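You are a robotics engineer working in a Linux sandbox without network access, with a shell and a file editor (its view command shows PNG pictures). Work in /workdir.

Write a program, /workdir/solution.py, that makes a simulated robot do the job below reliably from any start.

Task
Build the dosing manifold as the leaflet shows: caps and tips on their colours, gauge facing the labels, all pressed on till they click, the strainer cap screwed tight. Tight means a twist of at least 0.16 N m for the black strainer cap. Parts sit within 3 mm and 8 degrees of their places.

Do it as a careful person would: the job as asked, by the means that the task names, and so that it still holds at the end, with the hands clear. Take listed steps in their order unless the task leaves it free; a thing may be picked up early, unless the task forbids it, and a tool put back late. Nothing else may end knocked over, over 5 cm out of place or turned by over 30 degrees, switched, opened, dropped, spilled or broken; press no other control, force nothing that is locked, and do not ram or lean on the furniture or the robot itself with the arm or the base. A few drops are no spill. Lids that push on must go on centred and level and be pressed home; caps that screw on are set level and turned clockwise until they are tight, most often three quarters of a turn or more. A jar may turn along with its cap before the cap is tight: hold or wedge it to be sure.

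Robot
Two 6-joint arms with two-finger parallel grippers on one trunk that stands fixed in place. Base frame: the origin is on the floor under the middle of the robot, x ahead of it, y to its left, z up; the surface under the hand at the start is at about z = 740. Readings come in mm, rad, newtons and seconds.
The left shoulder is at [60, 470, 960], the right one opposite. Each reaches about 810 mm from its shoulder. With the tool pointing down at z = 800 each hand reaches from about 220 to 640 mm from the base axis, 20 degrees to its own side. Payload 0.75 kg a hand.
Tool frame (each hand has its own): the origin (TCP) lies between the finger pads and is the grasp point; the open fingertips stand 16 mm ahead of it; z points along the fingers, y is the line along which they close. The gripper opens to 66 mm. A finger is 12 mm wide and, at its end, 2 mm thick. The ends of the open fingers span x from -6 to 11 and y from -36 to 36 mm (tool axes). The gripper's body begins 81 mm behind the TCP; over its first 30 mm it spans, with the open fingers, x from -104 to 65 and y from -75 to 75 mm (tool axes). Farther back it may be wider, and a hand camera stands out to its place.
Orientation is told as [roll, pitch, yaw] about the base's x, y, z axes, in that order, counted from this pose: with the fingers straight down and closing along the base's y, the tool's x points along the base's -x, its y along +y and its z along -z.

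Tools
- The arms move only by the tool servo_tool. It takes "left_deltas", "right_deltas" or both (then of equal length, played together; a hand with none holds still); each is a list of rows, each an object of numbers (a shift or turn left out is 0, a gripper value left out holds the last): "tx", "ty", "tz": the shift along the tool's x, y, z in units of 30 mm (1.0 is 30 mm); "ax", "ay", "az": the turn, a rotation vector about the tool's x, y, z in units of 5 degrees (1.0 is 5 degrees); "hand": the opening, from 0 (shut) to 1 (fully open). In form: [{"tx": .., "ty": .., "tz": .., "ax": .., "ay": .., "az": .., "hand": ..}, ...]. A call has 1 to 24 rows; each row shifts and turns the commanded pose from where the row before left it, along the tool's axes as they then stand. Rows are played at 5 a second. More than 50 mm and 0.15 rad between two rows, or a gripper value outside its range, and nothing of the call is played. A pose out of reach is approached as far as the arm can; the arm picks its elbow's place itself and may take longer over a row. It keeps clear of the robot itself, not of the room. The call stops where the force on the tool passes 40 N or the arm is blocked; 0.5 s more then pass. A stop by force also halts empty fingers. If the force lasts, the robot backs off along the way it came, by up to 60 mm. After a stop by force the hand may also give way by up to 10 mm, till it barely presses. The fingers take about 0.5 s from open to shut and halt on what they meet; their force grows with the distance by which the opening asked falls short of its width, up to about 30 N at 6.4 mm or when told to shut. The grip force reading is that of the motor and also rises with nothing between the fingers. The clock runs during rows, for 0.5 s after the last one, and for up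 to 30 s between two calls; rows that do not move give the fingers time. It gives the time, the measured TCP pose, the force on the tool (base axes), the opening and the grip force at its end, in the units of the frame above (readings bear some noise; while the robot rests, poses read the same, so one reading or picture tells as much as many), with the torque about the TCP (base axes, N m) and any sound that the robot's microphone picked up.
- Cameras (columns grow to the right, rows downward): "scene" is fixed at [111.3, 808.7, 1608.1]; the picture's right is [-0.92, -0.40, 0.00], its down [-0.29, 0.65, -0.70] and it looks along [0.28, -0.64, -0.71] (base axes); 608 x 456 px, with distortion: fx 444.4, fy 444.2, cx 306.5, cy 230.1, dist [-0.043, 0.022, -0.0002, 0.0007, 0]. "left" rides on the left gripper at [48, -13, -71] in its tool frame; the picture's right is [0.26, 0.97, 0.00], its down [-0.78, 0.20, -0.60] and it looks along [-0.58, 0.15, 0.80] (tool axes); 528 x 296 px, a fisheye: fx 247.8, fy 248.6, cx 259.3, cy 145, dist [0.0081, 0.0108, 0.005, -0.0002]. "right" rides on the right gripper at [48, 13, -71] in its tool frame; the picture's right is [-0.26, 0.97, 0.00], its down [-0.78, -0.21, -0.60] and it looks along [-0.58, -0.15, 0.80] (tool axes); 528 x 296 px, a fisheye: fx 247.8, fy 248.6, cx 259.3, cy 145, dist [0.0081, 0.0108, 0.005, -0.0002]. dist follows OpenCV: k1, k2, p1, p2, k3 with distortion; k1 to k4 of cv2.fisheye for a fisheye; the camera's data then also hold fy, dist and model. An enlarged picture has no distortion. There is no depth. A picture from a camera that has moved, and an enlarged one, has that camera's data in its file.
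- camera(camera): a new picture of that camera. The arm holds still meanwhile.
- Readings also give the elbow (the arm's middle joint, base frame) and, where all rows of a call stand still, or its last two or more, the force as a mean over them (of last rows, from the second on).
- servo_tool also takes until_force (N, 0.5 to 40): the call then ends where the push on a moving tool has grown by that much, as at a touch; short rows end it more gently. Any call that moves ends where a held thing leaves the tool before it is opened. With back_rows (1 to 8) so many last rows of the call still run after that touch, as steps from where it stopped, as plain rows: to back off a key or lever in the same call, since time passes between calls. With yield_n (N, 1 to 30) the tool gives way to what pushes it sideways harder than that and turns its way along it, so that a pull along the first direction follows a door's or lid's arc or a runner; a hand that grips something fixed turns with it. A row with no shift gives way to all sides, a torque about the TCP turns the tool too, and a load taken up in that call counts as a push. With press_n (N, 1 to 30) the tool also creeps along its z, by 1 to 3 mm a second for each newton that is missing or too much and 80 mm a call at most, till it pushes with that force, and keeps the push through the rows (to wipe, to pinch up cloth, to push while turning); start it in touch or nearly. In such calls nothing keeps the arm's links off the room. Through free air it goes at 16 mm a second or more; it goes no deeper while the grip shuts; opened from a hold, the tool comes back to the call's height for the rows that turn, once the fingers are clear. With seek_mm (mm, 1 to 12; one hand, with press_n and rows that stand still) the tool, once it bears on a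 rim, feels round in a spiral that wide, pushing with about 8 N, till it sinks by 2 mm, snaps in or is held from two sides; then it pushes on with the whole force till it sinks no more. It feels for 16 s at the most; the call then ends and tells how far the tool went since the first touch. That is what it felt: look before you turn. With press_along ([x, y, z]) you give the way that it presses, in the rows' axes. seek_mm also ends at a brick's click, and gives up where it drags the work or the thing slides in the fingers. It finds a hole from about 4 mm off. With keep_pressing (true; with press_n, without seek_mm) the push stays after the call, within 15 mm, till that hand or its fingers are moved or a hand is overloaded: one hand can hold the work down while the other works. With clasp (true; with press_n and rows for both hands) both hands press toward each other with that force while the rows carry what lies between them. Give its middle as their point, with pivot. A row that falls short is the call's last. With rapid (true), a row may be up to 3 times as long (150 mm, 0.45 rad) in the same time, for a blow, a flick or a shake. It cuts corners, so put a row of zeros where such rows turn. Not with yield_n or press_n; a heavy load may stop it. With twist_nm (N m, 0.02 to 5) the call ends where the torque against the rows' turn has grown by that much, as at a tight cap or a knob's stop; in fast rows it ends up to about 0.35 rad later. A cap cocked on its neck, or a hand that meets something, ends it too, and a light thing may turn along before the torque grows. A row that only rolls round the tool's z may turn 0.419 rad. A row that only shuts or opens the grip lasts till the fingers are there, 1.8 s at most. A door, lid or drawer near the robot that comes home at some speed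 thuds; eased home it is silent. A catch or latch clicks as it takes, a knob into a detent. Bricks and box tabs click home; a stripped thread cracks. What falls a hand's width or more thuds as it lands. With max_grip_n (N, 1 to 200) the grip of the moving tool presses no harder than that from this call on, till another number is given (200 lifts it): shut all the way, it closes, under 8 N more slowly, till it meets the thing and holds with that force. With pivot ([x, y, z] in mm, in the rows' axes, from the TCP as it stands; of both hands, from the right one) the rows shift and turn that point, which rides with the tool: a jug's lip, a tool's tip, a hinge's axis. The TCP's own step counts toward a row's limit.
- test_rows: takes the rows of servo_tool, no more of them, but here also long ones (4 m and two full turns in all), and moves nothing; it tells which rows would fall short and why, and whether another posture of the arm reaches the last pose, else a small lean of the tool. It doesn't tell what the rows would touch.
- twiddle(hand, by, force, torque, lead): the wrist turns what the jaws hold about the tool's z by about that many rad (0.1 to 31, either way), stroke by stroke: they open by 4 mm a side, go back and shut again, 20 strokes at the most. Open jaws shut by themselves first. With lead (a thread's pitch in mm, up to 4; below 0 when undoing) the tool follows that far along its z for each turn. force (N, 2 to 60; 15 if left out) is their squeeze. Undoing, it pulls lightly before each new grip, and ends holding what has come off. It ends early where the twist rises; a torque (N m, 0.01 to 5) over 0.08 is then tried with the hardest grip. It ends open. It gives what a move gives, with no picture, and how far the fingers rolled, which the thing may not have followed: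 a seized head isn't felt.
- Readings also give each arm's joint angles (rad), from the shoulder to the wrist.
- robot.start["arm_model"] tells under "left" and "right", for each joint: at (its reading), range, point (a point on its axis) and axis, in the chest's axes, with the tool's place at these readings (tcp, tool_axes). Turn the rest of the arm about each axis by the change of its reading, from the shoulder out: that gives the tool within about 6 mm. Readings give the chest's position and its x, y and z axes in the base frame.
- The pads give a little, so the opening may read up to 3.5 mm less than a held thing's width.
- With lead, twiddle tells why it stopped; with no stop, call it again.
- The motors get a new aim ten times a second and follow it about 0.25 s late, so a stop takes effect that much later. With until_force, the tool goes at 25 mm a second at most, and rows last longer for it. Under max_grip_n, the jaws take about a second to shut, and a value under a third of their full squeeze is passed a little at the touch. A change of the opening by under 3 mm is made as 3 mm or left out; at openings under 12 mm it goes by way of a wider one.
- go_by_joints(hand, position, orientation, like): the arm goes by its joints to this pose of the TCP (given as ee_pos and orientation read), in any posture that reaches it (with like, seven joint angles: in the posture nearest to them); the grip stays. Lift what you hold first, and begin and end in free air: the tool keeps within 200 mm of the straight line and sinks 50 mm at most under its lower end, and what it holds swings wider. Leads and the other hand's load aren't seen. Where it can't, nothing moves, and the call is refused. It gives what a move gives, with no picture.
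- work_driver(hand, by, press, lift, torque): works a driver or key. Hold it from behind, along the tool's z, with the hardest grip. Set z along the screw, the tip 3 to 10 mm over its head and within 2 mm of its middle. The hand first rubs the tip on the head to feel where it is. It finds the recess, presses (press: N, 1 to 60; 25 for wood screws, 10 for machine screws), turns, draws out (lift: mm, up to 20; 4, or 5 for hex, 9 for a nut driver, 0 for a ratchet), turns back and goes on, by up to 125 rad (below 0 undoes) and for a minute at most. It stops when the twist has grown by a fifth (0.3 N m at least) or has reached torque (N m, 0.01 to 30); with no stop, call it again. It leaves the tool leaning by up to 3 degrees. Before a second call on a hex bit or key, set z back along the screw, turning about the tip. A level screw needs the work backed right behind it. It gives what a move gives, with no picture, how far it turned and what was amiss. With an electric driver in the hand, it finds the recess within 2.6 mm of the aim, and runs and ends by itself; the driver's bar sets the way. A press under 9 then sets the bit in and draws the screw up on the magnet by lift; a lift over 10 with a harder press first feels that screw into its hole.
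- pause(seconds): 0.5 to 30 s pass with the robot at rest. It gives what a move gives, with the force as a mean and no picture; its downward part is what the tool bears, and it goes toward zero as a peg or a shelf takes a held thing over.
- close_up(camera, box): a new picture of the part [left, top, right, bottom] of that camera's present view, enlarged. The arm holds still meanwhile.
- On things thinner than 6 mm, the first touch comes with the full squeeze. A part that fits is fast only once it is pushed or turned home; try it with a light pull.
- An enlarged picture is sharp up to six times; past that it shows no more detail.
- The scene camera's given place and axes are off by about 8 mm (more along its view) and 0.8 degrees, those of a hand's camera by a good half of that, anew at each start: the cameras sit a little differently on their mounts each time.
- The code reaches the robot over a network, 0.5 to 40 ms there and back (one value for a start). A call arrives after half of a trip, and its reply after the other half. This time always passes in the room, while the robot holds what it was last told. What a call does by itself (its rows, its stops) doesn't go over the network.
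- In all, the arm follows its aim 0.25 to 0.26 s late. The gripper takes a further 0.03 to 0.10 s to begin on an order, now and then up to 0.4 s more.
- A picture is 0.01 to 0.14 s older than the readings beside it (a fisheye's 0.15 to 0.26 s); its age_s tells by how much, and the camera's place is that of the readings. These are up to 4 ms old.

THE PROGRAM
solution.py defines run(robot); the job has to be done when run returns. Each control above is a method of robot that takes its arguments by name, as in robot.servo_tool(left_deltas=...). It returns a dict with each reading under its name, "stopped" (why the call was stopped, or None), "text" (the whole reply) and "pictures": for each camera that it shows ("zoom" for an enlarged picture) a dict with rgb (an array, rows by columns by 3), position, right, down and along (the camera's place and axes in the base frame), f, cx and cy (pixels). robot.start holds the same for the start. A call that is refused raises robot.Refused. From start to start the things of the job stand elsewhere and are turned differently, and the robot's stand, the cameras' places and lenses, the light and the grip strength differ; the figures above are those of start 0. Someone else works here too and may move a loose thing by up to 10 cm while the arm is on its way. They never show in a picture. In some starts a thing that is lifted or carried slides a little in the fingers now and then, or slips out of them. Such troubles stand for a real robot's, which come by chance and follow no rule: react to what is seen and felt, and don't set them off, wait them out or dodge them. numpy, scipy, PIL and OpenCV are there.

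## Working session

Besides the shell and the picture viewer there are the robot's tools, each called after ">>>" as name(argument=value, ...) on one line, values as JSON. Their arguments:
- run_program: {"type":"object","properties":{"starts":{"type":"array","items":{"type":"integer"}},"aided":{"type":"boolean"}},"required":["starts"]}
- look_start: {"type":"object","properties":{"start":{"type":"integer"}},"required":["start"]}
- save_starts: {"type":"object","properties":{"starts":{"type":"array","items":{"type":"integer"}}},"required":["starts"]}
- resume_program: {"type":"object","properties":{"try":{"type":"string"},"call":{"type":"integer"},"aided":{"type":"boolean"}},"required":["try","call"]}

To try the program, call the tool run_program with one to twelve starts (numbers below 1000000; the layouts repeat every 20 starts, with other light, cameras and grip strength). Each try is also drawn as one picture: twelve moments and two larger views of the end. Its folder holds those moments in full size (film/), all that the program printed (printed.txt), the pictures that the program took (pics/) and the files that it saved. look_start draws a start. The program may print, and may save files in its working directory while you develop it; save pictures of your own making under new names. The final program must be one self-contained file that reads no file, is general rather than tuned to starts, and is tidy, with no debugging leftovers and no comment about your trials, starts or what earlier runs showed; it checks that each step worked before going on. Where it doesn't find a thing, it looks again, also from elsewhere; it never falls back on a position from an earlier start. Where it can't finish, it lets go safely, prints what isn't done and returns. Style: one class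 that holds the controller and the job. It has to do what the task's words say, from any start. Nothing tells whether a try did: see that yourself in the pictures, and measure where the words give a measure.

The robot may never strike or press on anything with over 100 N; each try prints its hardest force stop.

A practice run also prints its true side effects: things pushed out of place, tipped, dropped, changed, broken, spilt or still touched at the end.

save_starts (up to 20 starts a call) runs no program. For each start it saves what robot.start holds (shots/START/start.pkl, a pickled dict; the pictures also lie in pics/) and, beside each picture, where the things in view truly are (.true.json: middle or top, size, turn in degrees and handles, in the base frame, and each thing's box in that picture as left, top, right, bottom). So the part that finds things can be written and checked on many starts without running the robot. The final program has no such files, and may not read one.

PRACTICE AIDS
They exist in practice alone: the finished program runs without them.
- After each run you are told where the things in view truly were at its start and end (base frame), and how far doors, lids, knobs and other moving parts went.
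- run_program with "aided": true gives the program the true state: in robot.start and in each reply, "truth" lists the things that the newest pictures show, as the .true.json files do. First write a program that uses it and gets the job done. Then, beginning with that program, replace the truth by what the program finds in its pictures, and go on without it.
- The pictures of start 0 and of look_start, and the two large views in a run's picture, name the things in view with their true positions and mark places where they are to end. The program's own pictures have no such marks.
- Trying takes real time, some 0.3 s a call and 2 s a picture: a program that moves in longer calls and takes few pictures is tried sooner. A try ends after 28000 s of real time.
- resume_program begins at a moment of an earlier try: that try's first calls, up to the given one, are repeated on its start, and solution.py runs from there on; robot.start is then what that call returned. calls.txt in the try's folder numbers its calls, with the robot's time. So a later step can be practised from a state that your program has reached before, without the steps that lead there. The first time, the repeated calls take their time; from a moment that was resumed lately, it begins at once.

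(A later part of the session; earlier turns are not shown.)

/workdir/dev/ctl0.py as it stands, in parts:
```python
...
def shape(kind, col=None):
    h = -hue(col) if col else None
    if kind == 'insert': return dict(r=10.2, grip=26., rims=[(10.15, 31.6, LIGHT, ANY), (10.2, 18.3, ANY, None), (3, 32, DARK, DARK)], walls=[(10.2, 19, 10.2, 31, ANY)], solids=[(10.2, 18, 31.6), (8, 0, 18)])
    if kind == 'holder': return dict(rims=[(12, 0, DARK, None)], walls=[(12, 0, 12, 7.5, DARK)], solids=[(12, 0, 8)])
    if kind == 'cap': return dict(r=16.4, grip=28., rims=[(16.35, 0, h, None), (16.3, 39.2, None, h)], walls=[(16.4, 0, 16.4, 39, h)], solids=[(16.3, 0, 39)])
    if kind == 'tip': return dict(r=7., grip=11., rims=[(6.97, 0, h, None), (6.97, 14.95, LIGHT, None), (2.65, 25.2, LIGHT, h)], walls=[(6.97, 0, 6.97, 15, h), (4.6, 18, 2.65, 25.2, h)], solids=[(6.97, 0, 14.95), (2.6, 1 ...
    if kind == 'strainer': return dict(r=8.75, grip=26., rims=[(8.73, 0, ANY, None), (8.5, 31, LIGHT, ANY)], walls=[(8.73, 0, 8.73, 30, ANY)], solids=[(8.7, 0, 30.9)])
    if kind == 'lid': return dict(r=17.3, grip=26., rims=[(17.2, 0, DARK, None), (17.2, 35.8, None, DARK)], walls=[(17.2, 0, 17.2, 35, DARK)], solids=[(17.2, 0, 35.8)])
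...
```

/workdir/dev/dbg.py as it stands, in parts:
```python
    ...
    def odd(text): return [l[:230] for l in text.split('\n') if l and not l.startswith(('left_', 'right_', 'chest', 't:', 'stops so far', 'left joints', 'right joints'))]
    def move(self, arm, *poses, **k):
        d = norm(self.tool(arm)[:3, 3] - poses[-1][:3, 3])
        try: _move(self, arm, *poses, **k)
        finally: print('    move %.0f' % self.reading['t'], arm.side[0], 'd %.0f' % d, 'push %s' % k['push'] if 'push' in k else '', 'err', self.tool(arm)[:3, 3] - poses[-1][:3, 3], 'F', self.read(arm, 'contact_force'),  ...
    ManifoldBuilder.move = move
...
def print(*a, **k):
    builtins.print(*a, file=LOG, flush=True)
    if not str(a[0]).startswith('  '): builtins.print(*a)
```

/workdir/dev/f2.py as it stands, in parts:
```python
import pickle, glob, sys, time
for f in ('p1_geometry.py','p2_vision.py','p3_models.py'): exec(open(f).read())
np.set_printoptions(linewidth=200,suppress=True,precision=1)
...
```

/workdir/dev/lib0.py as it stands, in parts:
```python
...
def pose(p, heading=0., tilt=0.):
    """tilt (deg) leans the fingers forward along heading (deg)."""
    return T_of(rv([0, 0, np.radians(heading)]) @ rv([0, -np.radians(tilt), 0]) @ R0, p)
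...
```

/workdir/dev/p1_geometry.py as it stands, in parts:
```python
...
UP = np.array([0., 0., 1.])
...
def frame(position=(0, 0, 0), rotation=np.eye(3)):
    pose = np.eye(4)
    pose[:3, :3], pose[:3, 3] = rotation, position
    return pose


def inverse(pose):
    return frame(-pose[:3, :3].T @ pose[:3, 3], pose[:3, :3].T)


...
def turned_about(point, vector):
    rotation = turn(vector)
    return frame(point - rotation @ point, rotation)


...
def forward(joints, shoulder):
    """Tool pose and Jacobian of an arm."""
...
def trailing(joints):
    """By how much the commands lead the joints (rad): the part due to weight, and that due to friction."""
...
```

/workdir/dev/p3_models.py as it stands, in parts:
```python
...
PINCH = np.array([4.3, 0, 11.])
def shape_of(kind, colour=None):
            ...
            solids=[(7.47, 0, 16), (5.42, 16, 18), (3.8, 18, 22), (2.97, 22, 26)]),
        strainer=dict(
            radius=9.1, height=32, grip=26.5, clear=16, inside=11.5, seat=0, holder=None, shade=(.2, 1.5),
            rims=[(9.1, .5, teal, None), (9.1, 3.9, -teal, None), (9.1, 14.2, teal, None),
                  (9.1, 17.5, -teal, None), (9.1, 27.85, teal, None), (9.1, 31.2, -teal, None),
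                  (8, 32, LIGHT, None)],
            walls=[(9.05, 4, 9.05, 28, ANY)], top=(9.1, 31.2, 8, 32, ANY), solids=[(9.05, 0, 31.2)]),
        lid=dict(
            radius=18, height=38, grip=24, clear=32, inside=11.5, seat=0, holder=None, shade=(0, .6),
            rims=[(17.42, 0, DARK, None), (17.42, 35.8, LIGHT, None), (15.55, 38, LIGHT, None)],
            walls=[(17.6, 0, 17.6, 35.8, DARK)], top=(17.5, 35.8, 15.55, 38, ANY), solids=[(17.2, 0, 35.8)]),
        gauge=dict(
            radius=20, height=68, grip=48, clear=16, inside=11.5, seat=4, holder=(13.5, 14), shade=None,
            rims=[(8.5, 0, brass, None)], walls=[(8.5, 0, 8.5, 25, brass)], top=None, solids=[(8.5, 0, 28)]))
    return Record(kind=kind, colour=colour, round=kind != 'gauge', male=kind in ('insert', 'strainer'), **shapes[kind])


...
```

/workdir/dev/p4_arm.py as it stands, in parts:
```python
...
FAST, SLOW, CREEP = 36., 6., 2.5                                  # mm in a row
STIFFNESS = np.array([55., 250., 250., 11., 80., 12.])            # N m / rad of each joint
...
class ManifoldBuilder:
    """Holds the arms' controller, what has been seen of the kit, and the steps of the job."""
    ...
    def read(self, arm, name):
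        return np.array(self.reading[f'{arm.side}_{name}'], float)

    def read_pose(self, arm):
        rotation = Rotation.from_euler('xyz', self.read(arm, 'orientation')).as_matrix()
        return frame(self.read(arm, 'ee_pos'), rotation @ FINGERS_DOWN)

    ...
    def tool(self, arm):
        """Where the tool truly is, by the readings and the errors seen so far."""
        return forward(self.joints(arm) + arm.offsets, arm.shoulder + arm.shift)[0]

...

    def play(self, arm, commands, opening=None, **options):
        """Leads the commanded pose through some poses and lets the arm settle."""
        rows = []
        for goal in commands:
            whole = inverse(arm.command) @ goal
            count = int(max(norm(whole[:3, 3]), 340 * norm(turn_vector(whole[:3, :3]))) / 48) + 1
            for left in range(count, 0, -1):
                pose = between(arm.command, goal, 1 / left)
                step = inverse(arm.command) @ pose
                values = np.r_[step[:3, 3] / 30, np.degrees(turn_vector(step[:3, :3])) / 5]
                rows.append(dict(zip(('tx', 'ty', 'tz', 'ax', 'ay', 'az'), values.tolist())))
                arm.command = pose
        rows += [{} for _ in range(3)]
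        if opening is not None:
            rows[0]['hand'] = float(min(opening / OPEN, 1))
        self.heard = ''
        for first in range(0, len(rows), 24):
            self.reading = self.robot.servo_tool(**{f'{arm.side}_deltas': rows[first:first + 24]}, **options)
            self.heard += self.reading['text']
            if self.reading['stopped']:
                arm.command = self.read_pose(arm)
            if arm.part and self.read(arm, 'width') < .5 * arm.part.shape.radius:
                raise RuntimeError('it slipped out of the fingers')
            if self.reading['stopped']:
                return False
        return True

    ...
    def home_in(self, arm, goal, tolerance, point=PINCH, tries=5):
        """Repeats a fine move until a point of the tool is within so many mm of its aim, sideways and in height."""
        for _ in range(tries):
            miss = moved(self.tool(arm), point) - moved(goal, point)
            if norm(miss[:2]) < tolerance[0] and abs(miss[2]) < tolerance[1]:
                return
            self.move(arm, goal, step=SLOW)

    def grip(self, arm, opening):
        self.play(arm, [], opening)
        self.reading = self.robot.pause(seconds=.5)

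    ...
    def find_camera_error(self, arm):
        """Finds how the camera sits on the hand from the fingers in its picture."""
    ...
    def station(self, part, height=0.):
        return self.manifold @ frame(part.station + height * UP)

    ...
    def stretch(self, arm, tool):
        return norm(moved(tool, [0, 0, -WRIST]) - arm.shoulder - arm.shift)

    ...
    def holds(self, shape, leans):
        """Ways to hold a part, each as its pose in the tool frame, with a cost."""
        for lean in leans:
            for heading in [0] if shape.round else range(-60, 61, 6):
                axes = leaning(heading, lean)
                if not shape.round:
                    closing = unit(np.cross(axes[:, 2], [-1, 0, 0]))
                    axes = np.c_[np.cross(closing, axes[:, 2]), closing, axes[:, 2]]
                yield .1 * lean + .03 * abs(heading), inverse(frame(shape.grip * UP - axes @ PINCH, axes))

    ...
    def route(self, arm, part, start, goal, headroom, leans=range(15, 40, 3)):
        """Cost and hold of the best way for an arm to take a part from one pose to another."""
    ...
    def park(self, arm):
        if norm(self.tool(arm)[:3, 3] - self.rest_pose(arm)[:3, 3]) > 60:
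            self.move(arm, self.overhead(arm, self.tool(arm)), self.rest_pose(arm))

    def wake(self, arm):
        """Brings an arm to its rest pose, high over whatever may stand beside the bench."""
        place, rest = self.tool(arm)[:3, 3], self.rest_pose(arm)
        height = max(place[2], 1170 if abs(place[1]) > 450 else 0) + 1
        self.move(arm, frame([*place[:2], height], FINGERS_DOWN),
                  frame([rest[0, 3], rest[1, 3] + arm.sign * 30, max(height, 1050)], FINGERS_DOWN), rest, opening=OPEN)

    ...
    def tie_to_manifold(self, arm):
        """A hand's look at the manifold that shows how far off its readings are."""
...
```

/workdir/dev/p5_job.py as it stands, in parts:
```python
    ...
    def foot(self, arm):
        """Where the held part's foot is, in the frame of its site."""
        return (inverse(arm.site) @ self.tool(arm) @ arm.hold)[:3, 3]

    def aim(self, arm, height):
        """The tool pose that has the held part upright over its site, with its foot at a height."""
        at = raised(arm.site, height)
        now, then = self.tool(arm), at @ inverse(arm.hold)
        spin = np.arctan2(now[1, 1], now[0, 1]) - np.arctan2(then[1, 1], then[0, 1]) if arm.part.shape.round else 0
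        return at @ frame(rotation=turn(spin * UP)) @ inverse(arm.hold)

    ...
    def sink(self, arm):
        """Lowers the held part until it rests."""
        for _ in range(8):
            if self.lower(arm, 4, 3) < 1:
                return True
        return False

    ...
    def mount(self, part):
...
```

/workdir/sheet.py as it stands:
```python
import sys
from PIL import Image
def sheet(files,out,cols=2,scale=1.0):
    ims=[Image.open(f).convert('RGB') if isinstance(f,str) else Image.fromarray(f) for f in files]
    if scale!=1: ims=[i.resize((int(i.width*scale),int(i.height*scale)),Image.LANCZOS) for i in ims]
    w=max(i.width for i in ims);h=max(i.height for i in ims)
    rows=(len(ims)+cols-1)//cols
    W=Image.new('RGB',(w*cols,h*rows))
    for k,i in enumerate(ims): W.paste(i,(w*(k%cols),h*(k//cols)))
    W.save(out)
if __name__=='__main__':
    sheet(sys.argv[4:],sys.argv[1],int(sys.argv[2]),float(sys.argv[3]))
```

```bash
cd /workdir/dev; python - <<'E'
s=open('p4_arm.py').read()
s=s.replace('''            if self.reading['stopped']:
                arm.command = self.read_pose(arm)
            if arm.part''','''            if self.reading['stopped']:
                arm.command, arm.drift = self.felt_command(arm), 20.
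            if arm.part''')
s=s.replace('''    def play(self, arm''','''    def felt_command(self, arm):
        """The commanded pose as the joints' loads betray it, for when a stop has changed it."""
        joints = self.joints(arm)
        load = np.r_[self.read(arm, 'contact_force') / 1000, self.read(arm, 'ft_torque')]
        lead = trailing(joints)[0] - load @ forward(joints, arm.shoulder)[1] / STIFFNESS
        return forward(joints + lead, arm.shoulder)[0]

    def play(self, arm''')
s=s.replace('''                yield .1 * lean + .03 * abs(heading), inverse(frame(shape.grip * UP - axes @ PINCH, axes))''','''                pinch = np.zeros(3) if shape.kind == 'lid' else axes @ PINCH
                yield .1 * lean + .03 * abs(heading), inverse(frame(shape.grip * UP - pinch, axes))''')
open('p4_arm.py','w').write(s)
s=open('p3_models.py').read()
s=s.replace("radius=18, height=38, grip=24, clear=32, inside=11.5","radius=18, height=38, grip=26, clear=32, inside=11.5")
open('p3_models.py','w').write(s)
s=open('dbg.py').read()
s=s.replace("'w', self.read(arm, 'width'), odd","'w', self.read(arm, 'width'), 'fc', (self.felt_command(arm) - arm.command)[:3, 3], odd")
s+='''
def nominal(b, sides=('left', 'right')):
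    spots = [(615, 205), (615, 140), (615, -270), (615, -335), (450, -275), (450, 145), (450, -350), (450, 220), (525, 220), (525, -350), (525, 150), (525, -280), (625, 60), (625, -65), (625, -185)]
    b.manifold = frame([490, -65, 790]); b.spots = [frame([350, 0, 750])]
    for part, xy in zip(b.parts, spots): part.pose = frame([*xy, 750]); part.quality = .7
    for arm in b.arms: b.wake(arm); b.find_camera_error(arm)
    for arm in b.arms:
        if arm.side in sides: b.tie_to_manifold(arm)
'''
open('dbg.py','w').write(s)
E
cat > x7.py <<'E'
def plan(self, part, _p=ManifoldBuilder.plan):
    if part.shape.kind == 'lid' and part.pose[0, 3] < 400:
        arm = self.arms[0]; cost, hold = self.route(arm, part, part.pose, self.station(part, 0), 37, [0]); print('cost0', cost)
        if hold is not None: return arm, hold, self.station(part)
    return _p(self, part)
ManifoldBuilder.plan = plan
def twist(self, arm): return -self.read(arm, 'ft_torque') @ self.tool(arm)[:3, 2]
def roll(self, arm, degrees, push, by=2, step=12, **k):
    start = self.aim(arm, self.foot(arm)[2] - by)
    n = int(abs(degrees) // 12) + 1
    self.move(arm, *[turned_about(arm.site[:3, 3], -np.radians(degrees) * (i + 1) / n * UP) @ start for i in range(n)], step=step, push=push, **k)
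def screw(self, arm):
    self.sink(arm); total = 0; part = arm.part
    for stroke in range(8):
        for i in range(10 if stroke == 0 else 20):
            a = self.joints(arm)[5]; roll(self, arm, 6, 4); total += np.degrees(self.joints(arm)[5] - a)
            print('  TW %.0f %.3f' % (total, twist(self, arm)), self.foot(arm), odd(self.heard), 'j6 %.2f' % self.joints(arm)[5], 'stretch %.0f' % self.stretch(arm, self.tool(arm)))
            if twist(self, arm) > .4: roll(self, arm, 0, 0, 0); print('tight', total, self.foot(arm)); return True
        roll(self, arm, 0, 0, 0); z = self.foot(arm)[2]; self.grip(arm, 46)
        roll(self, arm, -120, None, 0, FAST); self.home_in(arm, self.aim(arm, z), (.7, 1), np.zeros(3)); self.grip(arm, 0)
    return False
ManifoldBuilder.screw = screw
def run(robot):
    b = ManifoldBuilder(robot); nominal(b)
    for part in b.parts[12:14]: b.mount(part)
    for arm in b.arms: b.park(arm)
E
./mk.sh p1_geometry.py p2_vision.py p3_models.py p4_arm.py p5_job.py dbg.py x7.py; cd /tmp; python -c "exec(open('/workdir/solution.py').read())"
```

```text
(no output)
```

>>> run_program(starts=[0,3])

```text
start 0: the program ran to its end; ended at 728 s after 396 calls; force stops 0; side effects: none; picture: runs/023_start0/film.png
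truly, at the start (base frame, mm): white venturi insert middle [615.0, 205.0, 766.0], turned -90.0 degrees; white venturi insert middle [615.0, 140.0, 766.0], turned -90.0 degrees; white venturi insert middle [615.0, -270.0, 766.0], turned -90.0 degrees; white venturi insert middle [615.0, -335.0, 766.0], turned -90.0 degrees; steel mesh strainer middle [625.0, 60.0, 766.0], turned -90.0 degrees; red valve cap middle [450.0, -275.0, 770.0], turned -90.0 degrees; red metering tip middle [525.0, 220.0, 763.0], turned -90.0 degrees; yellow valve cap middle [450.0, 145.0, 770.0], turned -90.0 degrees; yellow metering tip middle [525.0, -350.0, 763.0], turned -90.0 degrees; blue valve cap middle [450.0, -350.0, 770.0], turned -90.0 degrees; blue metering tip middle [525.0, 150.0, 763.0], turned -90.0 degrees; green valve cap middle [450.0, 220.0, 770.0], turned -90.0 degrees; green metering tip middle [525.0, -280.0, 763.0], turned -90.0 degrees; black strainer cap middle [625.0, -65.0, 769.0], turned -90.0 degrees; pressure gauge middle [625.0, -185.0, 784.0], turned -90.0 degrees; orange towel middle [542.0, -520.0, 763.0], its own corners [[518.0, -564.0, 743.0], [651.0, -635.0, 751.0], [655.0, -569.0, 765.0], [405.0, -508.0, 743.0]], 26% lying open
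truly, at the end (base frame, mm): white venturi insert middle [615.0, 205.0, 766.0], turned -90.0 degrees; white venturi insert middle [615.0, 140.0, 766.0], turned -90.0 degrees; white venturi insert middle [615.0, -270.0, 766.0], turned -90.0 degrees; white venturi insert middle [615.0, -335.0, 766.0], turned -90.0 degrees; steel mesh strainer middle [466.0, 47.0, 806.0], turned -112.0 degrees; red valve cap middle [450.0, -275.0, 770.0], turned -90.0 degrees; red metering tip middle [525.0, 220.0, 763.0], turned -90.0 degrees; yellow valve cap middle [450.0, 145.0, 770.0], turned -90.0 degrees; yellow metering tip middle [525.0, -350.0, 763.0], turned -90.0 degrees; blue valve cap middle [450.0, -350.0, 770.0], turned -90.0 degrees; blue metering tip middle [525.0, 150.0, 763.0], turned -90.0 degrees; green valve cap middle [450.0, 220.0, 770.0], turned -90.0 degrees; green metering tip middle [525.0, -280.0, 763.0], turned -90.0 degrees; black strainer cap middle [466.0, 47.0, 811.0], turned -130.0 degrees; pressure gauge middle [625.0, -185.0, 784.0], turned -90.0 degrees; teal work t-shirt middle [561.0, 394.0, 786.0], its own corners (two of the hem, then the upper outer ends) [[604.0, 492.0, 742.0], [585.0, 460.0, 741.0], [521.0, 490.0, 770.0], [536.0, 490.0, 744.0]], the middle of its top edge [539.0, 335.0, 819.0], 12% lying open
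== strainer left lean 39 [625.0  60.0 750.0] [467.0  47.0 790.0] t 25
 seated True [ 0.5 -1.3 -0.5]
 FINAL strainer 0.91 [ 0.7 -1.5 -0.3] [ -0.2   0.0 -22.5]
== strainer cap right lean 30 [626.0 -58.5 745.6] [350.0   0.0 750.0] t 90
== strainer cap left lean 42 [612.4  24.0 748.5] [350.0   0.0 750.0] t 120
cost0 2.526395449898473
== strainer cap left lean 0 [350.1  -2.6 741.0] [467.0  47.0 790.0] t 178
 seated False [-0.2  1.4  6.7]
 FINAL strainer cap 0.34 [0.6 0.2 5.6] [   0.6   -3.4 -161.8]

start 3: the program ran to its end; ended at 710 s after 383 calls; force stops 0; side effects: none; picture: runs/023_start3/film.png
truly, at the start (base frame, mm): white venturi insert middle [615.0, 205.0, 766.0], turned -90.0 degrees; white venturi insert middle [615.0, 140.0, 766.0], turned -90.0 degrees; white venturi insert middle [615.0, -270.0, 766.0], turned -90.0 degrees; white venturi insert middle [615.0, -335.0, 766.0], turned -90.0 degrees; steel mesh strainer middle [625.0, 60.0, 766.0], turned -90.0 degrees; red valve cap middle [450.0, -275.0, 770.0], turned -90.0 degrees; red metering tip middle [525.0, 220.0, 763.0], turned -90.0 degrees; yellow valve cap middle [450.0, 145.0, 770.0], turned -90.0 degrees; yellow metering tip middle [525.0, -350.0, 763.0], turned -90.0 degrees; blue valve cap middle [450.0, -350.0, 770.0], turned -90.0 degrees; blue metering tip middle [525.0, 150.0, 763.0], turned -90.0 degrees; green valve cap middle [450.0, 220.0, 770.0], turned -90.0 degrees; green metering tip middle [525.0, -280.0, 763.0], turned -90.0 degrees; black strainer cap middle [625.0, -65.0, 769.0], turned -90.0 degrees; pressure gauge middle [625.0, -185.0, 784.0], turned -90.0 degrees; manifold block middle [490.0, -62.0, 780.0], turned -90.0 degrees
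truly, at the end (base frame, mm): white venturi insert middle [615.0, 205.0, 766.0], turned -90.0 degrees; white venturi insert middle [615.0, 140.0, 766.0], turned -90.0 degrees; white venturi insert middle [615.0, -270.0, 766.0], turned -90.0 degrees; white venturi insert middle [615.0, -335.0, 766.0], turned -90.0 degrees; steel mesh strainer middle [466.0, 48.0, 806.0], turned -100.0 degrees; red valve cap middle [450.0, -275.0, 770.0], turned -90.0 degrees; red metering tip middle [525.0, 220.0, 763.0], turned -90.0 degrees; yellow valve cap middle [450.0, 145.0, 770.0], turned -90.0 degrees; yellow metering tip middle [525.0, -350.0, 763.0], turned -90.0 degrees; blue valve cap middle [450.0, -350.0, 770.0], turned -90.0 degrees; blue metering tip middle [525.0, 150.0, 763.0], turned -90.0 degrees; green valve cap middle [450.0, 220.0, 770.0], turned -90.0 degrees; green metering tip middle [525.0, -280.0, 763.0], turned -90.0 degrees; black strainer cap middle [465.0, 48.0, 811.0], turned -157.0 degrees; pressure gauge middle [625.0, -185.0, 784.0], turned -90.0 degrees; teal work t-shirt middle [561.0, 394.0, 786.0], its own corners (two of the hem, then the upper outer ends) [[604.0, 492.0, 742.0], [585.0, 460.0, 741.0], [521.0, 491.0, 770.0], [535.0, 490.0, 744.0]], the middle of its top edge [539.0, 335.0, 819.0], 12% lying open
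== strainer left lean 36 [625.0  60.0 750.0] [467.0  47.0 790.0] t 24
 seated True [0.0 0.1 0.0]
 FINAL strainer 0.92 [ 0.2 -0.1 -0.3] [-0.3  0.2 -9.7]
== strainer cap right lean 30 [625.0 -68.8 747.3] [350.0   0.0 750.0] t 88
cost0 2.0384222640159577
== strainer cap left lean 0 [351.2   4.4 739.0] [467.0  47.0 790.0] t 164
 seated False [ 0.1 -0.4  4.7]
 FINAL strainer cap 0.61 [0.3 0.4 1.5] [ -0.2   0.1 166.1]
```

```bash
cd /workdir; grep -h "TW" runs/023_start0/log.txt | awk '{printf "%s %s %s %s %s | ", $2,$3,$4,$5,$6} END {print ""}' | cut -c1-3500; echo;  grep -h "TW" runs/023_start3/log.txt | tail -14;  grep -h "SIGHT" runs/023_*/log.txt; grep -v ' fit ' runs/023_start0/log.txt | cut -c1-150| sed -n '/== strainer cap left/,/TW/p'
```

```text
5 0.056 [-0.5 0.2 6.4] | 11 0.013 [-0.2 0.1 6.3] | 16 0.013 [-0.1 0.3 6.3] | 22 0.047 [0.0 0.4 6.1] | 27 0.040 [0.2 0.4 6.2] | 33 0.041 [0.5 0.4 6.2] | 38 0.080 [0.6 0.4 6.2] | 44 0.052 [0.9 0.6 6.1] | 49 0.033 [1.1 0.5 6.0] | 54 0.072 [1.3 0.6 6.0] | 60 0.090 [-0.3 -1.7 6.3] | 66 0.069 [-0.4 -1.7 6.3] | 71 0.060 [-0.3 -1.5 6.3] | 77 0.031 [-0.2 -1.2 6.2] | 82 0.040 [-0.3 -1.2 6.2] | 88 0.060 [-0.2 -1.0 6.1] | 93 0.021 [-0.2 -0.9 6.1] | 98 0.041 [-0.2 -0.8 6.2] | 104 0.091 [-0.2 -0.6 6.2] | 109 0.082 [-0.2 -0.6 6.2] | 114 0.052 [-0.2 -0.5 6.1] | 119 0.072 [-0.1 -0.4 6.1] | 124 0.073 [-0.0 -0.4 5.9] | 130 0.029 [-0.0 -0.3 5.8] | 135 0.073 [ 0.1 -0.2 | 140 0.042 [ 0.3 -0.2 | 146 0.049 [ 0.3 -0.2 | 151 0.019 [ 0.4 -0.2 | 156 0.068 [ 0.5 -0.1 | 161 0.053 [ 0.6 -0.2 | 166 0.109 [ 0.8 -1.2 | 172 0.079 [ 0.7 -1.1 | 177 0.039 [ 0.8 -1.2 | 183 0.089 [ 0.8 -1.2 | 188 0.089 [ 0.7 -1.1 | 193 0.059 [ 0.6 -1.2 | 199 0.069 [ 0.6 -1.2 | 204 0.080 [ 0.7 -1.4 | 210 0.060 [ 0.7 -1.3 | 215 0.082 [ 0.6 -1.3 | 220 0.060 [ 0.6 -1.2 | 226 0.063 [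 0.6 -1.3 | 231 0.104 [ 0.6 -1.3 | 236 0.064 [ 0.6 -1.2 | 242 0.032 [ 0.6 -1.2 | 247 0.063 [ 0.6 -1.1 | 253 0.083 [ 0.6 -1.1 | 258 0.028 [ 0.5 -1.0 | 263 0.091 [ 0.5 -1.1 | 269 0.082 [ 0.6 -1.0 | 274 0.108 [ 0.6 -1.1 | 280 0.078 [ 0.5 -1.0 | 285 0.059 [ 0.4 -1.0 | 291 0.050 [ 0.5 -1.0 | 296 0.099 [ 0.5 -1.1 | 302 0.078 [ 0.5 -1.1 | 307 0.058 [ 0.5 -1.1 | 313 0.089 [ 0.4 -1.1 | 319 0.069 [ 0.4 -1.1 | 324 0.070 [ 0.4 -1.0 | 330 0.049 [ 0.4 -1.1 | 335 0.089 [ 0.3 -1.0 | 341 0.089 [ 0.3 -0.9 | 346 0.100 [ 0.4 -1.0 | 352 0.107 [ 0.3 -0.9 | 358 0.042 [ 0.3 -0.9 | 363 0.083 [ 0.4 -1.0 | 369 0.070 [ 0.3 -0.9 | 375 0.091 [ 0.3 -0.9 | 380 0.051 [ 0.2 -0.8 | 386 0.063 [ 0.2 -1.1 | 392 0.089 [ 0.3 -1.1 | 397 0.080 [ 0.2 -1.1 | 403 0.088 [ 0.2 -1.1 | 409 0.069 [ 0.1 -1.2 | 414 0.069 [ 0.1 -1.2 | 420 0.079 [-0.0 -1.1 5.4] | 426 0.078 [ 0.0 -1.0 | 432 0.068 [-0.0 -1.0 5.4] | 437 0.089 [-0.1 -0.9 5.3] | 442 0.060 [-0.1 -1.0 5.2] | 448 0.072 [-0.1 -1.1 5.1] | 454 0.052 [-0.0 -1.0 5.1] | 459 0.059 [-0.3 -0.8 4.9] | 465 0.043 [-0.3 -0.8 4.8] | 470 0.093 [-0.3 -0.8 4.7] | 476 0.113 [-0.3 -0.8 4.7] | 481 0.063 [-0.3 -0.7 4.6] | 487 0.061 [-0.3 -0.7 4.6] | 493 0.084 [-0.3 -0.6 4.5] | 498 0.084 [ 0.3 -0.5 | 504 0.073 [ 0.2 -0.5 | 510 0.067 [ 0.2 -0.5 | 515 0.053 [ 0.2 -0.6 | 521 0.048 [ 0.2 -0.5 | 527 0.071 [ 0.3 -0.7 | 532 0.061 [ 0.2 -0.7 | 537 0.071 [ 0.3 -0.8 | 543 0.099 [ 0.2 -0.8 | 548 0.080 [ 0.4 -0.9 | 554 0.096 [ 0.4 -0.9 | 560 0.059 [ 0.2 -1.0 | 565 0.089 [ 0.2 -1.0 | 570 0.086 [ 0.2 -1.0 | 576 0.081 [ 0.3 -1.1 | 581 0.062 [ 0.2 -1.3 | 587 0.028 [ 0.2 -1.2 | 593 0.038 [ 0.1 -1.2 | 599 0.048 [ 0.3 -1.2 | 605 0.038 [ 0.4 -1.2 | 610 0.051 [ 0.7 -0.5 | 616 0.082 [ 0.7 -0.6 | 621 0.083 [ 0.6 -0.7 | 627 0.062 [ 0.7 -0.8 | 632 0.048 [ 0.8 -0.8 | 638 0.088 [ 0.7 -0.8 | 643 0.067 [ 0.7 -1.0 |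 648 0.108 [ 0.7 -1.0 | 653 0.101 [ 0.8 -1.0 | 659 0.111 [ 0.8 -1.0 | 664 0.062 [ 0.8 -1.1 | 670 0.082 [ 0.7 -1.1 | 675 0.051 [ 0.4 -1.1 | 681 0.059 [ 0.3 -1.1 | 686 0.052 [ 0.3 -1.2 | 691 0.063 [ 0.3 -1.2 | 696 0.053 [ 0.3 -1.3 | 702 0.092 [ 0.2 -1.3 | 707 0.041 [ 0.1 -1.2 | 713 0.083 [ 0.2 -1.4 | 718 0.064 [0.2 0.8 7.3] | 724 0.045 [0.4 0.6 7.2] | 729 0.058 [0.5 0.5 7.2] | 735 0.062 [0.5 0.6 7.2] | 740 0.023 [0.6 0.4 7.1] | 746 0.073 [0.7 0.3 7.1] | 751 0.054 [1.0 0.0 7.1] | 756 0.067 [ 1.0 -0.1 | 762 0.040 [ 1.2 -0.1 | 767 0.050 [ 1.2 -0.3 | 773 0.069 [ 1.3 -0.5 | 778 0.079 [ 1.3 -0.6 | 783 0.118 [ 1.3 -0.7 | 789 0.029 [ 1.4 -0.9 | 794 0.060 [ 1.3 -1

  TW 748 0.063 [ 0.6 -0.6  5.3] [] j6 -1.68 stretch 587
  TW 753 0.099 [ 0.6 -0.7  4.8] [] j6 -1.59 stretch 587
  TW 759 0.073 [ 0.5 -0.8  4.8] [] j6 -1.50 stretch 588
  TW 764 0.022 [ 0.5 -0.9  4.7] [] j6 -1.40 stretch 587
  TW 770 0.079 [ 0.6 -1.0  4.6] [] j6 -1.30 stretch 588
  TW 775 0.078 [ 0.6 -1.2  4.6] [] j6 -1.21 stretch 587
  TW 781 0.017 [ 0.5 -1.2  4.6] [] j6 -1.11 stretch 587
  TW 786 0.105 [ 0.5 -1.3  4.5] [] j6 -1.02 stretch 587
  TW 791 0.112 [ 0.5 -1.3  4.5] [] j6 -0.92 stretch 586
  TW 797 0.093 [ 0.4 -1.5  4.4] [] j6 -0.82 stretch 586
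  TW 803 0.101 [ 0.3 -1.5  4.3] [] j6 -0.73 stretch 586
  TW 808 0.052 [ 0.4 -1.3  4.4] [] j6 -0.63 stretch 586
  TW 813 0.034 [ 0.4 -1.4  4.4] [] j6 -0.54 stretch 586
  TW 819 0.043 [ 0.3 -1.4  4.4] [] j6 -0.44 stretch 585
   SIGHT foot [-6.2 10.0 41.4] tilt [0.9 0.3] grip at [ 0.6 -0.7 25.5] lean 39.4 stretch 459
   SIGHT foot [ 0.9  2.1 18.5] tilt [ 0.3 -0.3] grip at [ 0.3 -0.6 25.7] lean 39.5 stretch 466
   SIGHT foot [ 0.1 -0.5 19.9] tilt [0.1 0.1] grip at [ 0.3 -0.6 25.8] lean 39.4 stretch 466
   SIGHT foot [ 0.5 -0.6 56.5] tilt [-0.3  0.3] grip at [ 1.3  5.0 13.3] lean 0.8 stretch 598
   SIGHT foot [ 1.3 -0.7 37.3] tilt [0.0 0.1] grip at [ 1.3  4.7 13.8] lean 0.5 stretch 596
   SIGHT foot [-0.3  0.2 33.9] tilt [ 0.3 -0.1] grip at [ 1.4  4.7 13.3] lean 0.6 stretch 595
   SIGHT foot [-7.8  9.5 39.8] tilt [-0.5 -0.3] grip at [-0.1 -0.1 25.9] lean 36.0 stretch 457
   SIGHT foot [-1.3 -0.4 17.6] tilt [ 0.2 -0.1] grip at [-0.2 -0.4 25.7] lean 35.9 stretch 467
   SIGHT foot [ 0.4 -1.0 19.8] tilt [-0.1  0.1] grip at [-0.1  0.2 25.6] lean 36.0 stretch 468
   SIGHT foot [-0.3  0.8 18.5] tilt [ 0.1 -0.0] grip at [-0.2 -0.3 25.6] lean 35.9 stretch 467
   SIGHT foot [-1.5 -0.9 55.6] tilt [ 0.0 -0.2] grip at [-1.7  4.1 14.2] lean 0.3 stretch 594
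   SIGHT foot [ 1.6  0.2 35.9] tilt [-0.6 -0.5] grip at [-1.2  4.5 14.0] lean 0.8 stretch 590
   SIGHT foot [ 0.5  1.4 32.6] tilt [0.6 0.5] grip at [-0.8  4.0 14.0] lean 0.4 stretch 588
   SIGHT foot [ 0.1  0.2 35.7] tilt [0.1 0.3] grip at [-1.1  4.2 14.1] lean 0.5 stretch 589
== strainer cap left lean 42 [612.4  24.0 748.5] [350.0   0.0 750.0] t 120
    move 124 r d 287  err [-2.1  1.9 -0.1] F [ 8.2  6.6 -1.5] w 65.9 fc [-5.9 -4.9 -4.5]  
    move 129 l d 391  err [-2.1 -0.8  1.7] F [-14.7   7.6   2.0] w 50.5 fc [21.9 16.0 18.0]  
    move 131 l d 53  err [ 3.0  0.8 -1.7] F [-14.8   8.7   5.3] w 50.5 fc [20.3 12.9 13.4]  
    move 138 l d 39  err [0.7 1.9 0.7] F [-21.2  12.5   4.9] w 50.5 fc [29.8 21.2 21.6]  
    move 140 l d 19  err [-0.6  2.3  0.1] F [-22.4  14.3   6.3] w 50.5 fc [27.4 19.2 20.2]  
    move 141 l d 2  err [-0.2  2.0  0.4] F [-21.3  14.4   5.8] w 50.5 fc [22.4 12.4 20.9]  
    move 142 l d 2  err [-0.2  1.9  0.4] F [-22.4  13.8   5.1] w 50.5 fc [30.1 20.9 23.6] ['left hand out of reach, approached as far as the arm can: 
    move 143 l d 2  err [-0.7  1.4  0.3] F [-18.7  12.0   3.4] w 50.5 fc [23.9 13.6 24.3]  
    move 145 l d 2  err [-0.7  1.3  0.3] F [-16.7  10.9   3.7] w 50.5 fc [20.4 11.8 20.8]  
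    move 146 l d 2  err [-0.4  1.2  0.5] F [1.5 0.0 2.3] w 50.5 fc [-4.3 -3.8  4.4]  
    move 148 l d 1  err [-0.6  1.0  0.3] F [0.6 0.1 2.1] w 50.5 fc [-0.7 -0.2  5.3]  
    move 149 l d 1  err [-0.7  1.0  0.1] F [0.8 0.2 2.5] w 50.5 fc [-2.7 -1.9  4.0]  
    move 150 l d 1  err [-0.8  1.0 -0.1] F [0.2 1.2 1.7] w 50.5 fc [-4.7 -6.6  7.6]  
    move 152 l d 1  err [-0.7  0.8 -0.5] F [ 1.2 -0.1  1.9] w 50.5 fc [-3.0 -2.4  4.1]  
    move 156 l d 25  err [ 0.2 -0.5 -0.2] F [ 27.2 -16.7  -9.7] w 34.4 fc [-37.4 -27.9 -14.4]  
    move 161 l d 285  err [ 0.1 -1.2 -0.5] F [-3.1  8.5  3.2] w 34.4 fc [-3.5 -9.3  8.6]  [-11.5   1.8  97.4]
    move 163 l d 72  err [-0.2  3.1  0.2] F [-4.8  9.7  5.5] w 34.4 fc [ -5.0 -12.1   9.6]  [-11.8   6.5  25.6]
    move 165 l d 25  err [-2.9 -0.4  1.0] F [-4.3  9.6  5.5] w 34.4 fc [ -8.9 -15.2  10.4]  [-2.8 -0.3  5.0]
    move 167 l d 5 push 0.5 err [-2.3 -1.3  0.7] F [-2.7  6.4  4.9] w 34.4 fc [ -8.9 -11.5   7.6]  [-2.4 -1.4  1.7]
    move 168 l d 5 push 0.5 err [-1.5 -1.2  1.3] F [-3.7  5.9  5.3] w 34.4 fc [-2.9 -7.9  7.7]  [-1.6 -1.2 -1.0]
    move 170 l d 4 push 0.5 err [-1.6 -0.6 -0.3] F [-4.1  9.6  6.0] w 34.4 fc [ -9.8 -16.3   9.4]  [-1.8 -0.6 -5.4]
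    move 171 l d 4 push 0.5 err [-1.6 -1.0  0.8] F [-3.8  8.8  7.0] w 34.4 fc [ -9.8 -13.5   7.1]  [-1.7 -1.0 -8.6]
    move 173 l d 4 push 0.5 err [-0.6 -2.1  4.0] F [-4.3 10.8 10.0] w 34.4 fc [-12.3 -14.9   6.6]  [-0.6 -2.2 -8.6]
    move 174 l d 0 push 0 err [ 0.1 -0.4 -0.1] F [ 0.0 -1.3 -2.2] w 34.4 fc [ 2.8 -0.1  2.7]  
    move 178 l d 12  err [ 0.0 -0.3 -0.6] F [  5.7 -12.7  -9.4] w 46.3 fc [ 9.7 16.1 -6.0]  
cost0 2.526395449898473
== strainer cap left lean 0 [350.1  -2.6 741.0] [467.0  47.0 790.0] t 178
    move 185 l d 89  err [-0.8  0.3  0.8] F [-9.9 15.1 -0.8] w 50.4 fc [  8.6 -11.0  17.2]  
    move 187 l d 42  err [-0.0  0.3 -0.3] F [ 0.6 -0.3  5.1] w 50.4 fc [-0.9 -1.5  2.8]  
    move 190 l d 41  err [-0.7 -1.9 -0.2] F [ 1.1 -1.1  4.9] w 50.4 fc [-3.9 -3.2  2.0]  
    move 192 l d 17  err [ 0.4 -1.4  1.5] F [-4.5  6.9  4.2] w 50.4 fc [ 5.2 -6.2  8.9]  
    move 193 l d 2  err [-1.3  1.0 -1.4] F [ 1.5 -3.3  5.0] w 50.4 fc [ 1.1  4.2 -1.1]  
    move 195 l d 2  err [ 0.2  0.3 -0.8] F [-10.3  17.1   4.2] w 50.4 fc [  7.5 -15.7  14.7]  
    move 196 l d 1  err [-0.9  0.4 -1.7] F [ 11.7 -21.7  -8.0] w 50.4 fc [ -0.9  23.4 -13.4]  
    move 197 l d 2  err [ 0.1 -1.0  2.2] F [  9.9 -16.4  -6.9] w 50.4 fc [ -7.5  16.3 -12.2]  
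    move 199 l d 3  err [-0.0  0.9 -0.8] F [ 12.0 -19.0  -7.0] w 50.4 fc [-12.0  14.8 -12.8]  
    move 203 l d 25  err [ 0.6 -0.3 -0.7] F [-0.5 -0.5 -7.4] w 33.5 fc [ 6.0  3.5 -0.4]  [-0.0  0.1 16.7]
    move 207 l d 147  err [ 0.7  1.6 -1.7] F [-19.0  18.9  -2.2] w 33.5 fc [16.8 -8.9 22.6]  [-3.6  5.8 56.3]
    move 209 l d 7  err [0.5 1.4 0.4] F [-19.1  20.2  -1.3] w 33.5 fc [ 11.3 -13.9  22.2]  [ 0.5  1.2 57.4]
   SIGHT foot [ 0.5 -0.6 56.5] tilt [-0.3  0.3] grip at [ 1.3  5.0 13.3] lean 0.8 stretch 598
    move 211 l d 17  err [ 0.4 -0.7 -0.9] F [-11.3  11.6   1.5] w 33.5 fc [  8.4 -10.2  16.2]  [ 0.4 -0.6 39.1]
    move 212 l d 4  err [ 0.9 -1.0  3.5] F [ 20.9 -21.6  -0.1] w 33.5 fc [-13.4  14.7 -17.7]  [ 1.0 -1.0 38.5]
   SIGHT foot [ 1.3 -0.7 37.3] tilt [0.0 0.1] grip at [ 1.3  4.7 13.8] lean 0.5 stretch 596
    move 214 l d 3  err [ 0.6 -0.1  0.7] F [ 22.2 -22.7  -1.6] w 33.5 fc [-14.6  15.0 -18.0]  [ 0.5 -0.0 35.7]
    move 216 l d 1  err [ 0.6 -0.1  0.9] F [ 21.2 -21.5  -1.2] w 33.5 fc [-14.2  14.5 -18.0]  [ 0.5 -0.0 35.9]
    move 217 l d 1  err [-0.1  0.1 -1.6] F [ 10.6 -11.3  -4.5] w 33.5 fc [-4.2  9.8 -9.0]  [-0.2  0.2 33.4]
   SIGHT foot [-0.3  0.2 33.9] tilt [ 0.3 -0.1] grip at [ 1.4  4.7 13.3] lean 0.6 stretch 595
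    move 220 l d 20 push 0.5 err [-1.0  0.4 -1.9] F [-12.0  12.7   2.2] w 33.5 fc [  8.5 -12.5  17.6]  [-1.0  0.5 11.6]
    move 221 l d 3 push 2 err [-0.8  0.3 -2.0] F [ 7.6 -6.5  7.3] w 33.5 fc [-7.9  3.1 -4.9]  [-0.8  0.2  6.6]
    move 223 l d 4 push 3 err [-0.6  0.1  3.9] F [-8.1  9.1 11.7] w 33.5 fc [ 4.1 -5.8  7.3]  [-0.5 -0.0  6.5]
    move 225 l d 2 push 4 err [-0.4  0.1  1.9] F [ 9.1 -9.4 14.8] w 33.5 fc [-10.1   7.9 -11.4]  [-0.5  0.2  6.4]
  TW 5 0.056 [-0.5  0.2  6.4] [] j6 0.22 stretch 591
```

```bash
cd /workdir; for d in runs/022_start0 runs/023_start0 runs/023_start3 runs/021_start1 runs/021_start2 runs/021_start4 runs/021_start7 runs/021_start8; do echo $d $(stat -c '%y' $d/solution.py $d/d001.jpg $d/log.txt $d/film.png | cut -c12-19); done; for s in 0 3; do grep -h "TW" runs/023_start$s/log.txt | sed 's/\[ */ /; s/\]/ /' | awk '{printf "%s:%s:%s ", $2,$3,$6} END {print ""}' | cut -c1-2600; done; grep -h -o "\['[^]]*" runs/023_*/log.txt | sort | uniq -c
```

```text
runs/022_start0 13:42:59 13:43:07 14:15:55 00:00:00
runs/023_start0 14:22:54 14:23:01 14:41:56 00:00:00
runs/023_start3 14:22:54 14:23:01 14:41:26 00:00:00
runs/021_start1 13:30:53 13:30:59 13:31:38 00:00:00
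runs/021_start2 13:31:05 13:31:11 13:31:51 00:00:00
runs/021_start4 13:30:53 13:30:59 13:31:38 00:00:00
runs/021_start7 13:30:49 13:30:56 13:31:36 00:00:00
runs/021_start8 13:30:50 13:30:58 13:31:36 00:00:00
5:0.056:6.4 11:0.013:6.3 16:0.013:6.3 22:0.047:6.1 27:0.040:6.2 33:0.041:6.2 38:0.080:6.2 44:0.052:6.1 49:0.033:6.0 54:0.072:6.0 60:0.090:6.3 66:0.069:6.3 71:0.060:6.3 77:0.031:6.2 82:0.040:6.2 88:0.060:6.1 93:0.021:6.1 98:0.041:6.2 104:0.091:6.2 109:0.082:6.2 114:0.052:6.1 119:0.072:6.1 124:0.073:5.9 130:0.029:5.8 135:0.073:5.8 140:0.042:5.7 146:0.049:5.5 151:0.019:5.4 156:0.068:5.3 161:0.053:5.4 166:0.109:7.1 172:0.079:7.0 177:0.039:7.0 183:0.089:6.9 188:0.089:6.8 193:0.059:6.8 199:0.069:6.8 204:0.080:6.9 210:0.060:6.8 215:0.082:6.7 220:0.060:6.7 226:0.063:6.7 231:0.104:6.6 236:0.064:6.6 242:0.032:6.5 247:0.063:6.4 253:0.083:6.4 258:0.028:6.2 263:0.091:6.2 269:0.082:6.2 274:0.108:6.9 280:0.078:6.9 285:0.059:6.8 291:0.050:6.7 296:0.099:6.8 302:0.078:6.7 307:0.058:6.6 313:0.089:6.7 319:0.069:6.5 324:0.070:6.3 330:0.049:6.4 335:0.089:6.3 341:0.089:6.2 346:0.100:6.2 352:0.107:6.1 358:0.042:6.1 363:0.083:6.0 369:0.070:5.9 375:0.091:5.9 380:0.051:5.8 386:0.063:5.6 392:0.089:5.6 397:0.080:5.5 403:0.088:5.5 409:0.069:5.4 414:0.069:5.4 420:0.079:5.4 426:0.078:5.4 432:0.068:5.4 437:0.089:5.3 442:0.060:5.2 448:0.072:5.1 454:0.052:5.1 459:0.059:4.9 465:0.043:4.8 470:0.093:4.7 476:0.113:4.7 481:0.063:4.6 487:0.061:4.6 493:0.084:4.5 498:0.084:4.0 504:0.073:3.8 510:0.067:3.9 515:0.053:3.8 521:0.048:3.7 527:0.071:3.6 532:0.061:3.5 537:0.071:3.4 543:0.099:3.4 548:0.080:3.3 554:0.096:3.2 560:0.059:3.2 565:0.089:3.3 570:0.086:3.2 576:0.081:3.2 581:0.062:3.0 587:0.028:3.0 593:0.038:2.9 599:0.048:3.0 605:0.038:3.0 610:0.051:7.2 616:0.082:7.1 621:0.083:7.1 627:0.062:7.0 632:0.048:7.0 638:0.088:7.0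 643:0.067:6.9 648:0.108:6.9 653:0.101:6.8 659:0.111:6.8 664:0.062:6.8 670:0.082:6.7 675:0.051:6.6 681:0.059:6.4 686:0.052:6.4 691:0.063:6.4 696:0.053:6.4 702:0.092:6.3 707:0.041:6.2 713:0.083:6.3 718:0.064:7.3 724:0.045:7.2 729:0.058:7.2 735:0.062:7.2 740:0.023:7.1 746:0.073:7.1 751:0.054:7.1 756:0.067:7.0 762:0.040:7.0 767:0.050:6.9 773:0.069:6.9 778:0.079:6.9 783:0.118:6.8 789:0.029:6.8 794:0.060:6.8 799:0.080:6.6 805:0.081:6.6 810:0.069:6.5 815:0.070:6.5 821:0.081:6.5 
6:0.031:6.0 11:0.041:6.0 17:0.030:6.0 23:0.051:6.0 28:0.028:5.9 34:0.060:5.9 40:0.050:5.9 45:0.081:5.9 51:0.052:5.7 56:0.037:5.6 62:0.024:6.3 67:0.033:6.3 72:0.035:6.2 77:0.075:6.2 82:0.096:6.0 87:0.074:5.8 93:0.062:5.8 98:0.081:5.7 103:0.033:5.7 109:0.081:5.7 114:0.028:5.7 119:0.075:5.6 124:0.038:5.6 129:0.054:5.5 134:0.081:5.5 140:0.062:5.4 145:0.047:5.4 150:0.026:5.4 156:0.060:5.3 161:0.037:5.3 166:0.072:6.5 172:0.030:6.4 177:0.074:6.4 182:0.077:6.3 188:0.030:6.3 193:0.030:6.4 199:0.060:6.3 204:0.030:6.3 210:0.060:6.2 215:0.029:6.2 220:0.019:6.2 226:0.051:6.1 231:0.021:5.9 237:0.051:5.8 242:0.012:5.8 248:0.052:5.7 253:0.022:5.7 259:0.042:5.6 264:0.033:5.6 270:0.034:5.5 275:0.112:8.4 280:0.105:8.4 286:0.075:8.4 291:0.104:8.3 297:0.101:8.2 302:0.062:8.2 307:0.113:8.2 313:0.054:8.1 319:0.036:8.1 324:0.065:8.2 330:0.074:8.2 335:0.054:8.1 340:0.065:8.1 345:0.095:8.0 351:0.113:7.9 356:0.063:7.9 361:0.073:7.8 367:0.061:7.7 373:0.091:7.6 378:0.027:7.6 384:0.074:7.4 390:0.102:7.4 395:0.046:7.4 400:0.065:7.3 406:0.047:7.3 411:0.074:7.2 416:0.063:7.2 421:0.062:7.2 427:0.061:6.9 432:0.045:6.9 437:0.083:6.8 442:0.074:6.8 448:0.083:6.7 453:0.066:6.7 459:0.066:6.6 464:0.074:6.6 470:0.065:6.5 475:0.064:6.5 481:0.107:6.4 486:0.116:6.4 492:0.067:6.1 497:0.036:6.1 503:0.036:6.0 508:0.037:6.0 514:0.047:5.9 519:0.067:5.8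 525:0.094:5.9 530:0.069:5.9 535:0.087:5.9 541:0.036:5.8 547:0.029:5.7 552:0.077:5.7 558:0.048:5.7 563:0.085:5.7 569:0.069:5.5 575:0.031:5.5 580:0.096:5.5 586:0.075:5.5 591:0.108:5.4 597:0.098:5.3 602:0.109:5.7 608:0.091:5.6 613:0.060:5.6 619:0.121:5.6 624:0.101:5.5 630:0.071:5.5 635:0.102:5.5 641:0.092:5.3 646:0.051:5.3 652:0.042:5.2 658:0.094:5.2 664:0.088:5.2 670:0.050:5.1 675:0.061:5.0 681:0.043:5.0 687:0.043:5.0 692:0.021:4.9 698:0.045:4.8 703:0.094:4.7 709:0.043:4.7 715:0.076:5.6 720:0.021:5.7 726:0.022:5.6 731:0.027:5.4 737:0.078:5.3 742:0.067:5.3 748:0.063:5.3 753:0.099:4.8 759:0.073:4.8 764:0.022:4.7 770:0.079:4.6 775:0.078:4.6 781:0.017:4.6 786:0.105:4.5 791:0.112:4.5 797:0.093:4.4 803:0.101:4.3 808:0.052:4.4 813:0.034:4.4 819:0.043:4.4 
      1 ['left hand out of reach, approached as far as the arm can: row 1 (row 1: joint 2 at its end (1 is at the shoulder); short by 3.0 mm and 0.0 rad)'
```

```bash
cd /workdir; ls runs/023_start3/*.jpg | tail -3; ls runs/023_start3/film; python sheet.py /tmp/a.png 3 0.8 $(ls runs/023_start3/d*.jpg | tail -9)
```

```text
runs/023_start3/d041.jpg
runs/023_start3/d042.jpg
runs/023_start3/d043.jpg
00_0s.png
01_29s.png
02_67s.png
03_93s.png
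04_128s.png
05_162s.png
06_230s.png
07_290s.png
08_363s.png
09_453s.png
10_621s.png
11_710s.png
```

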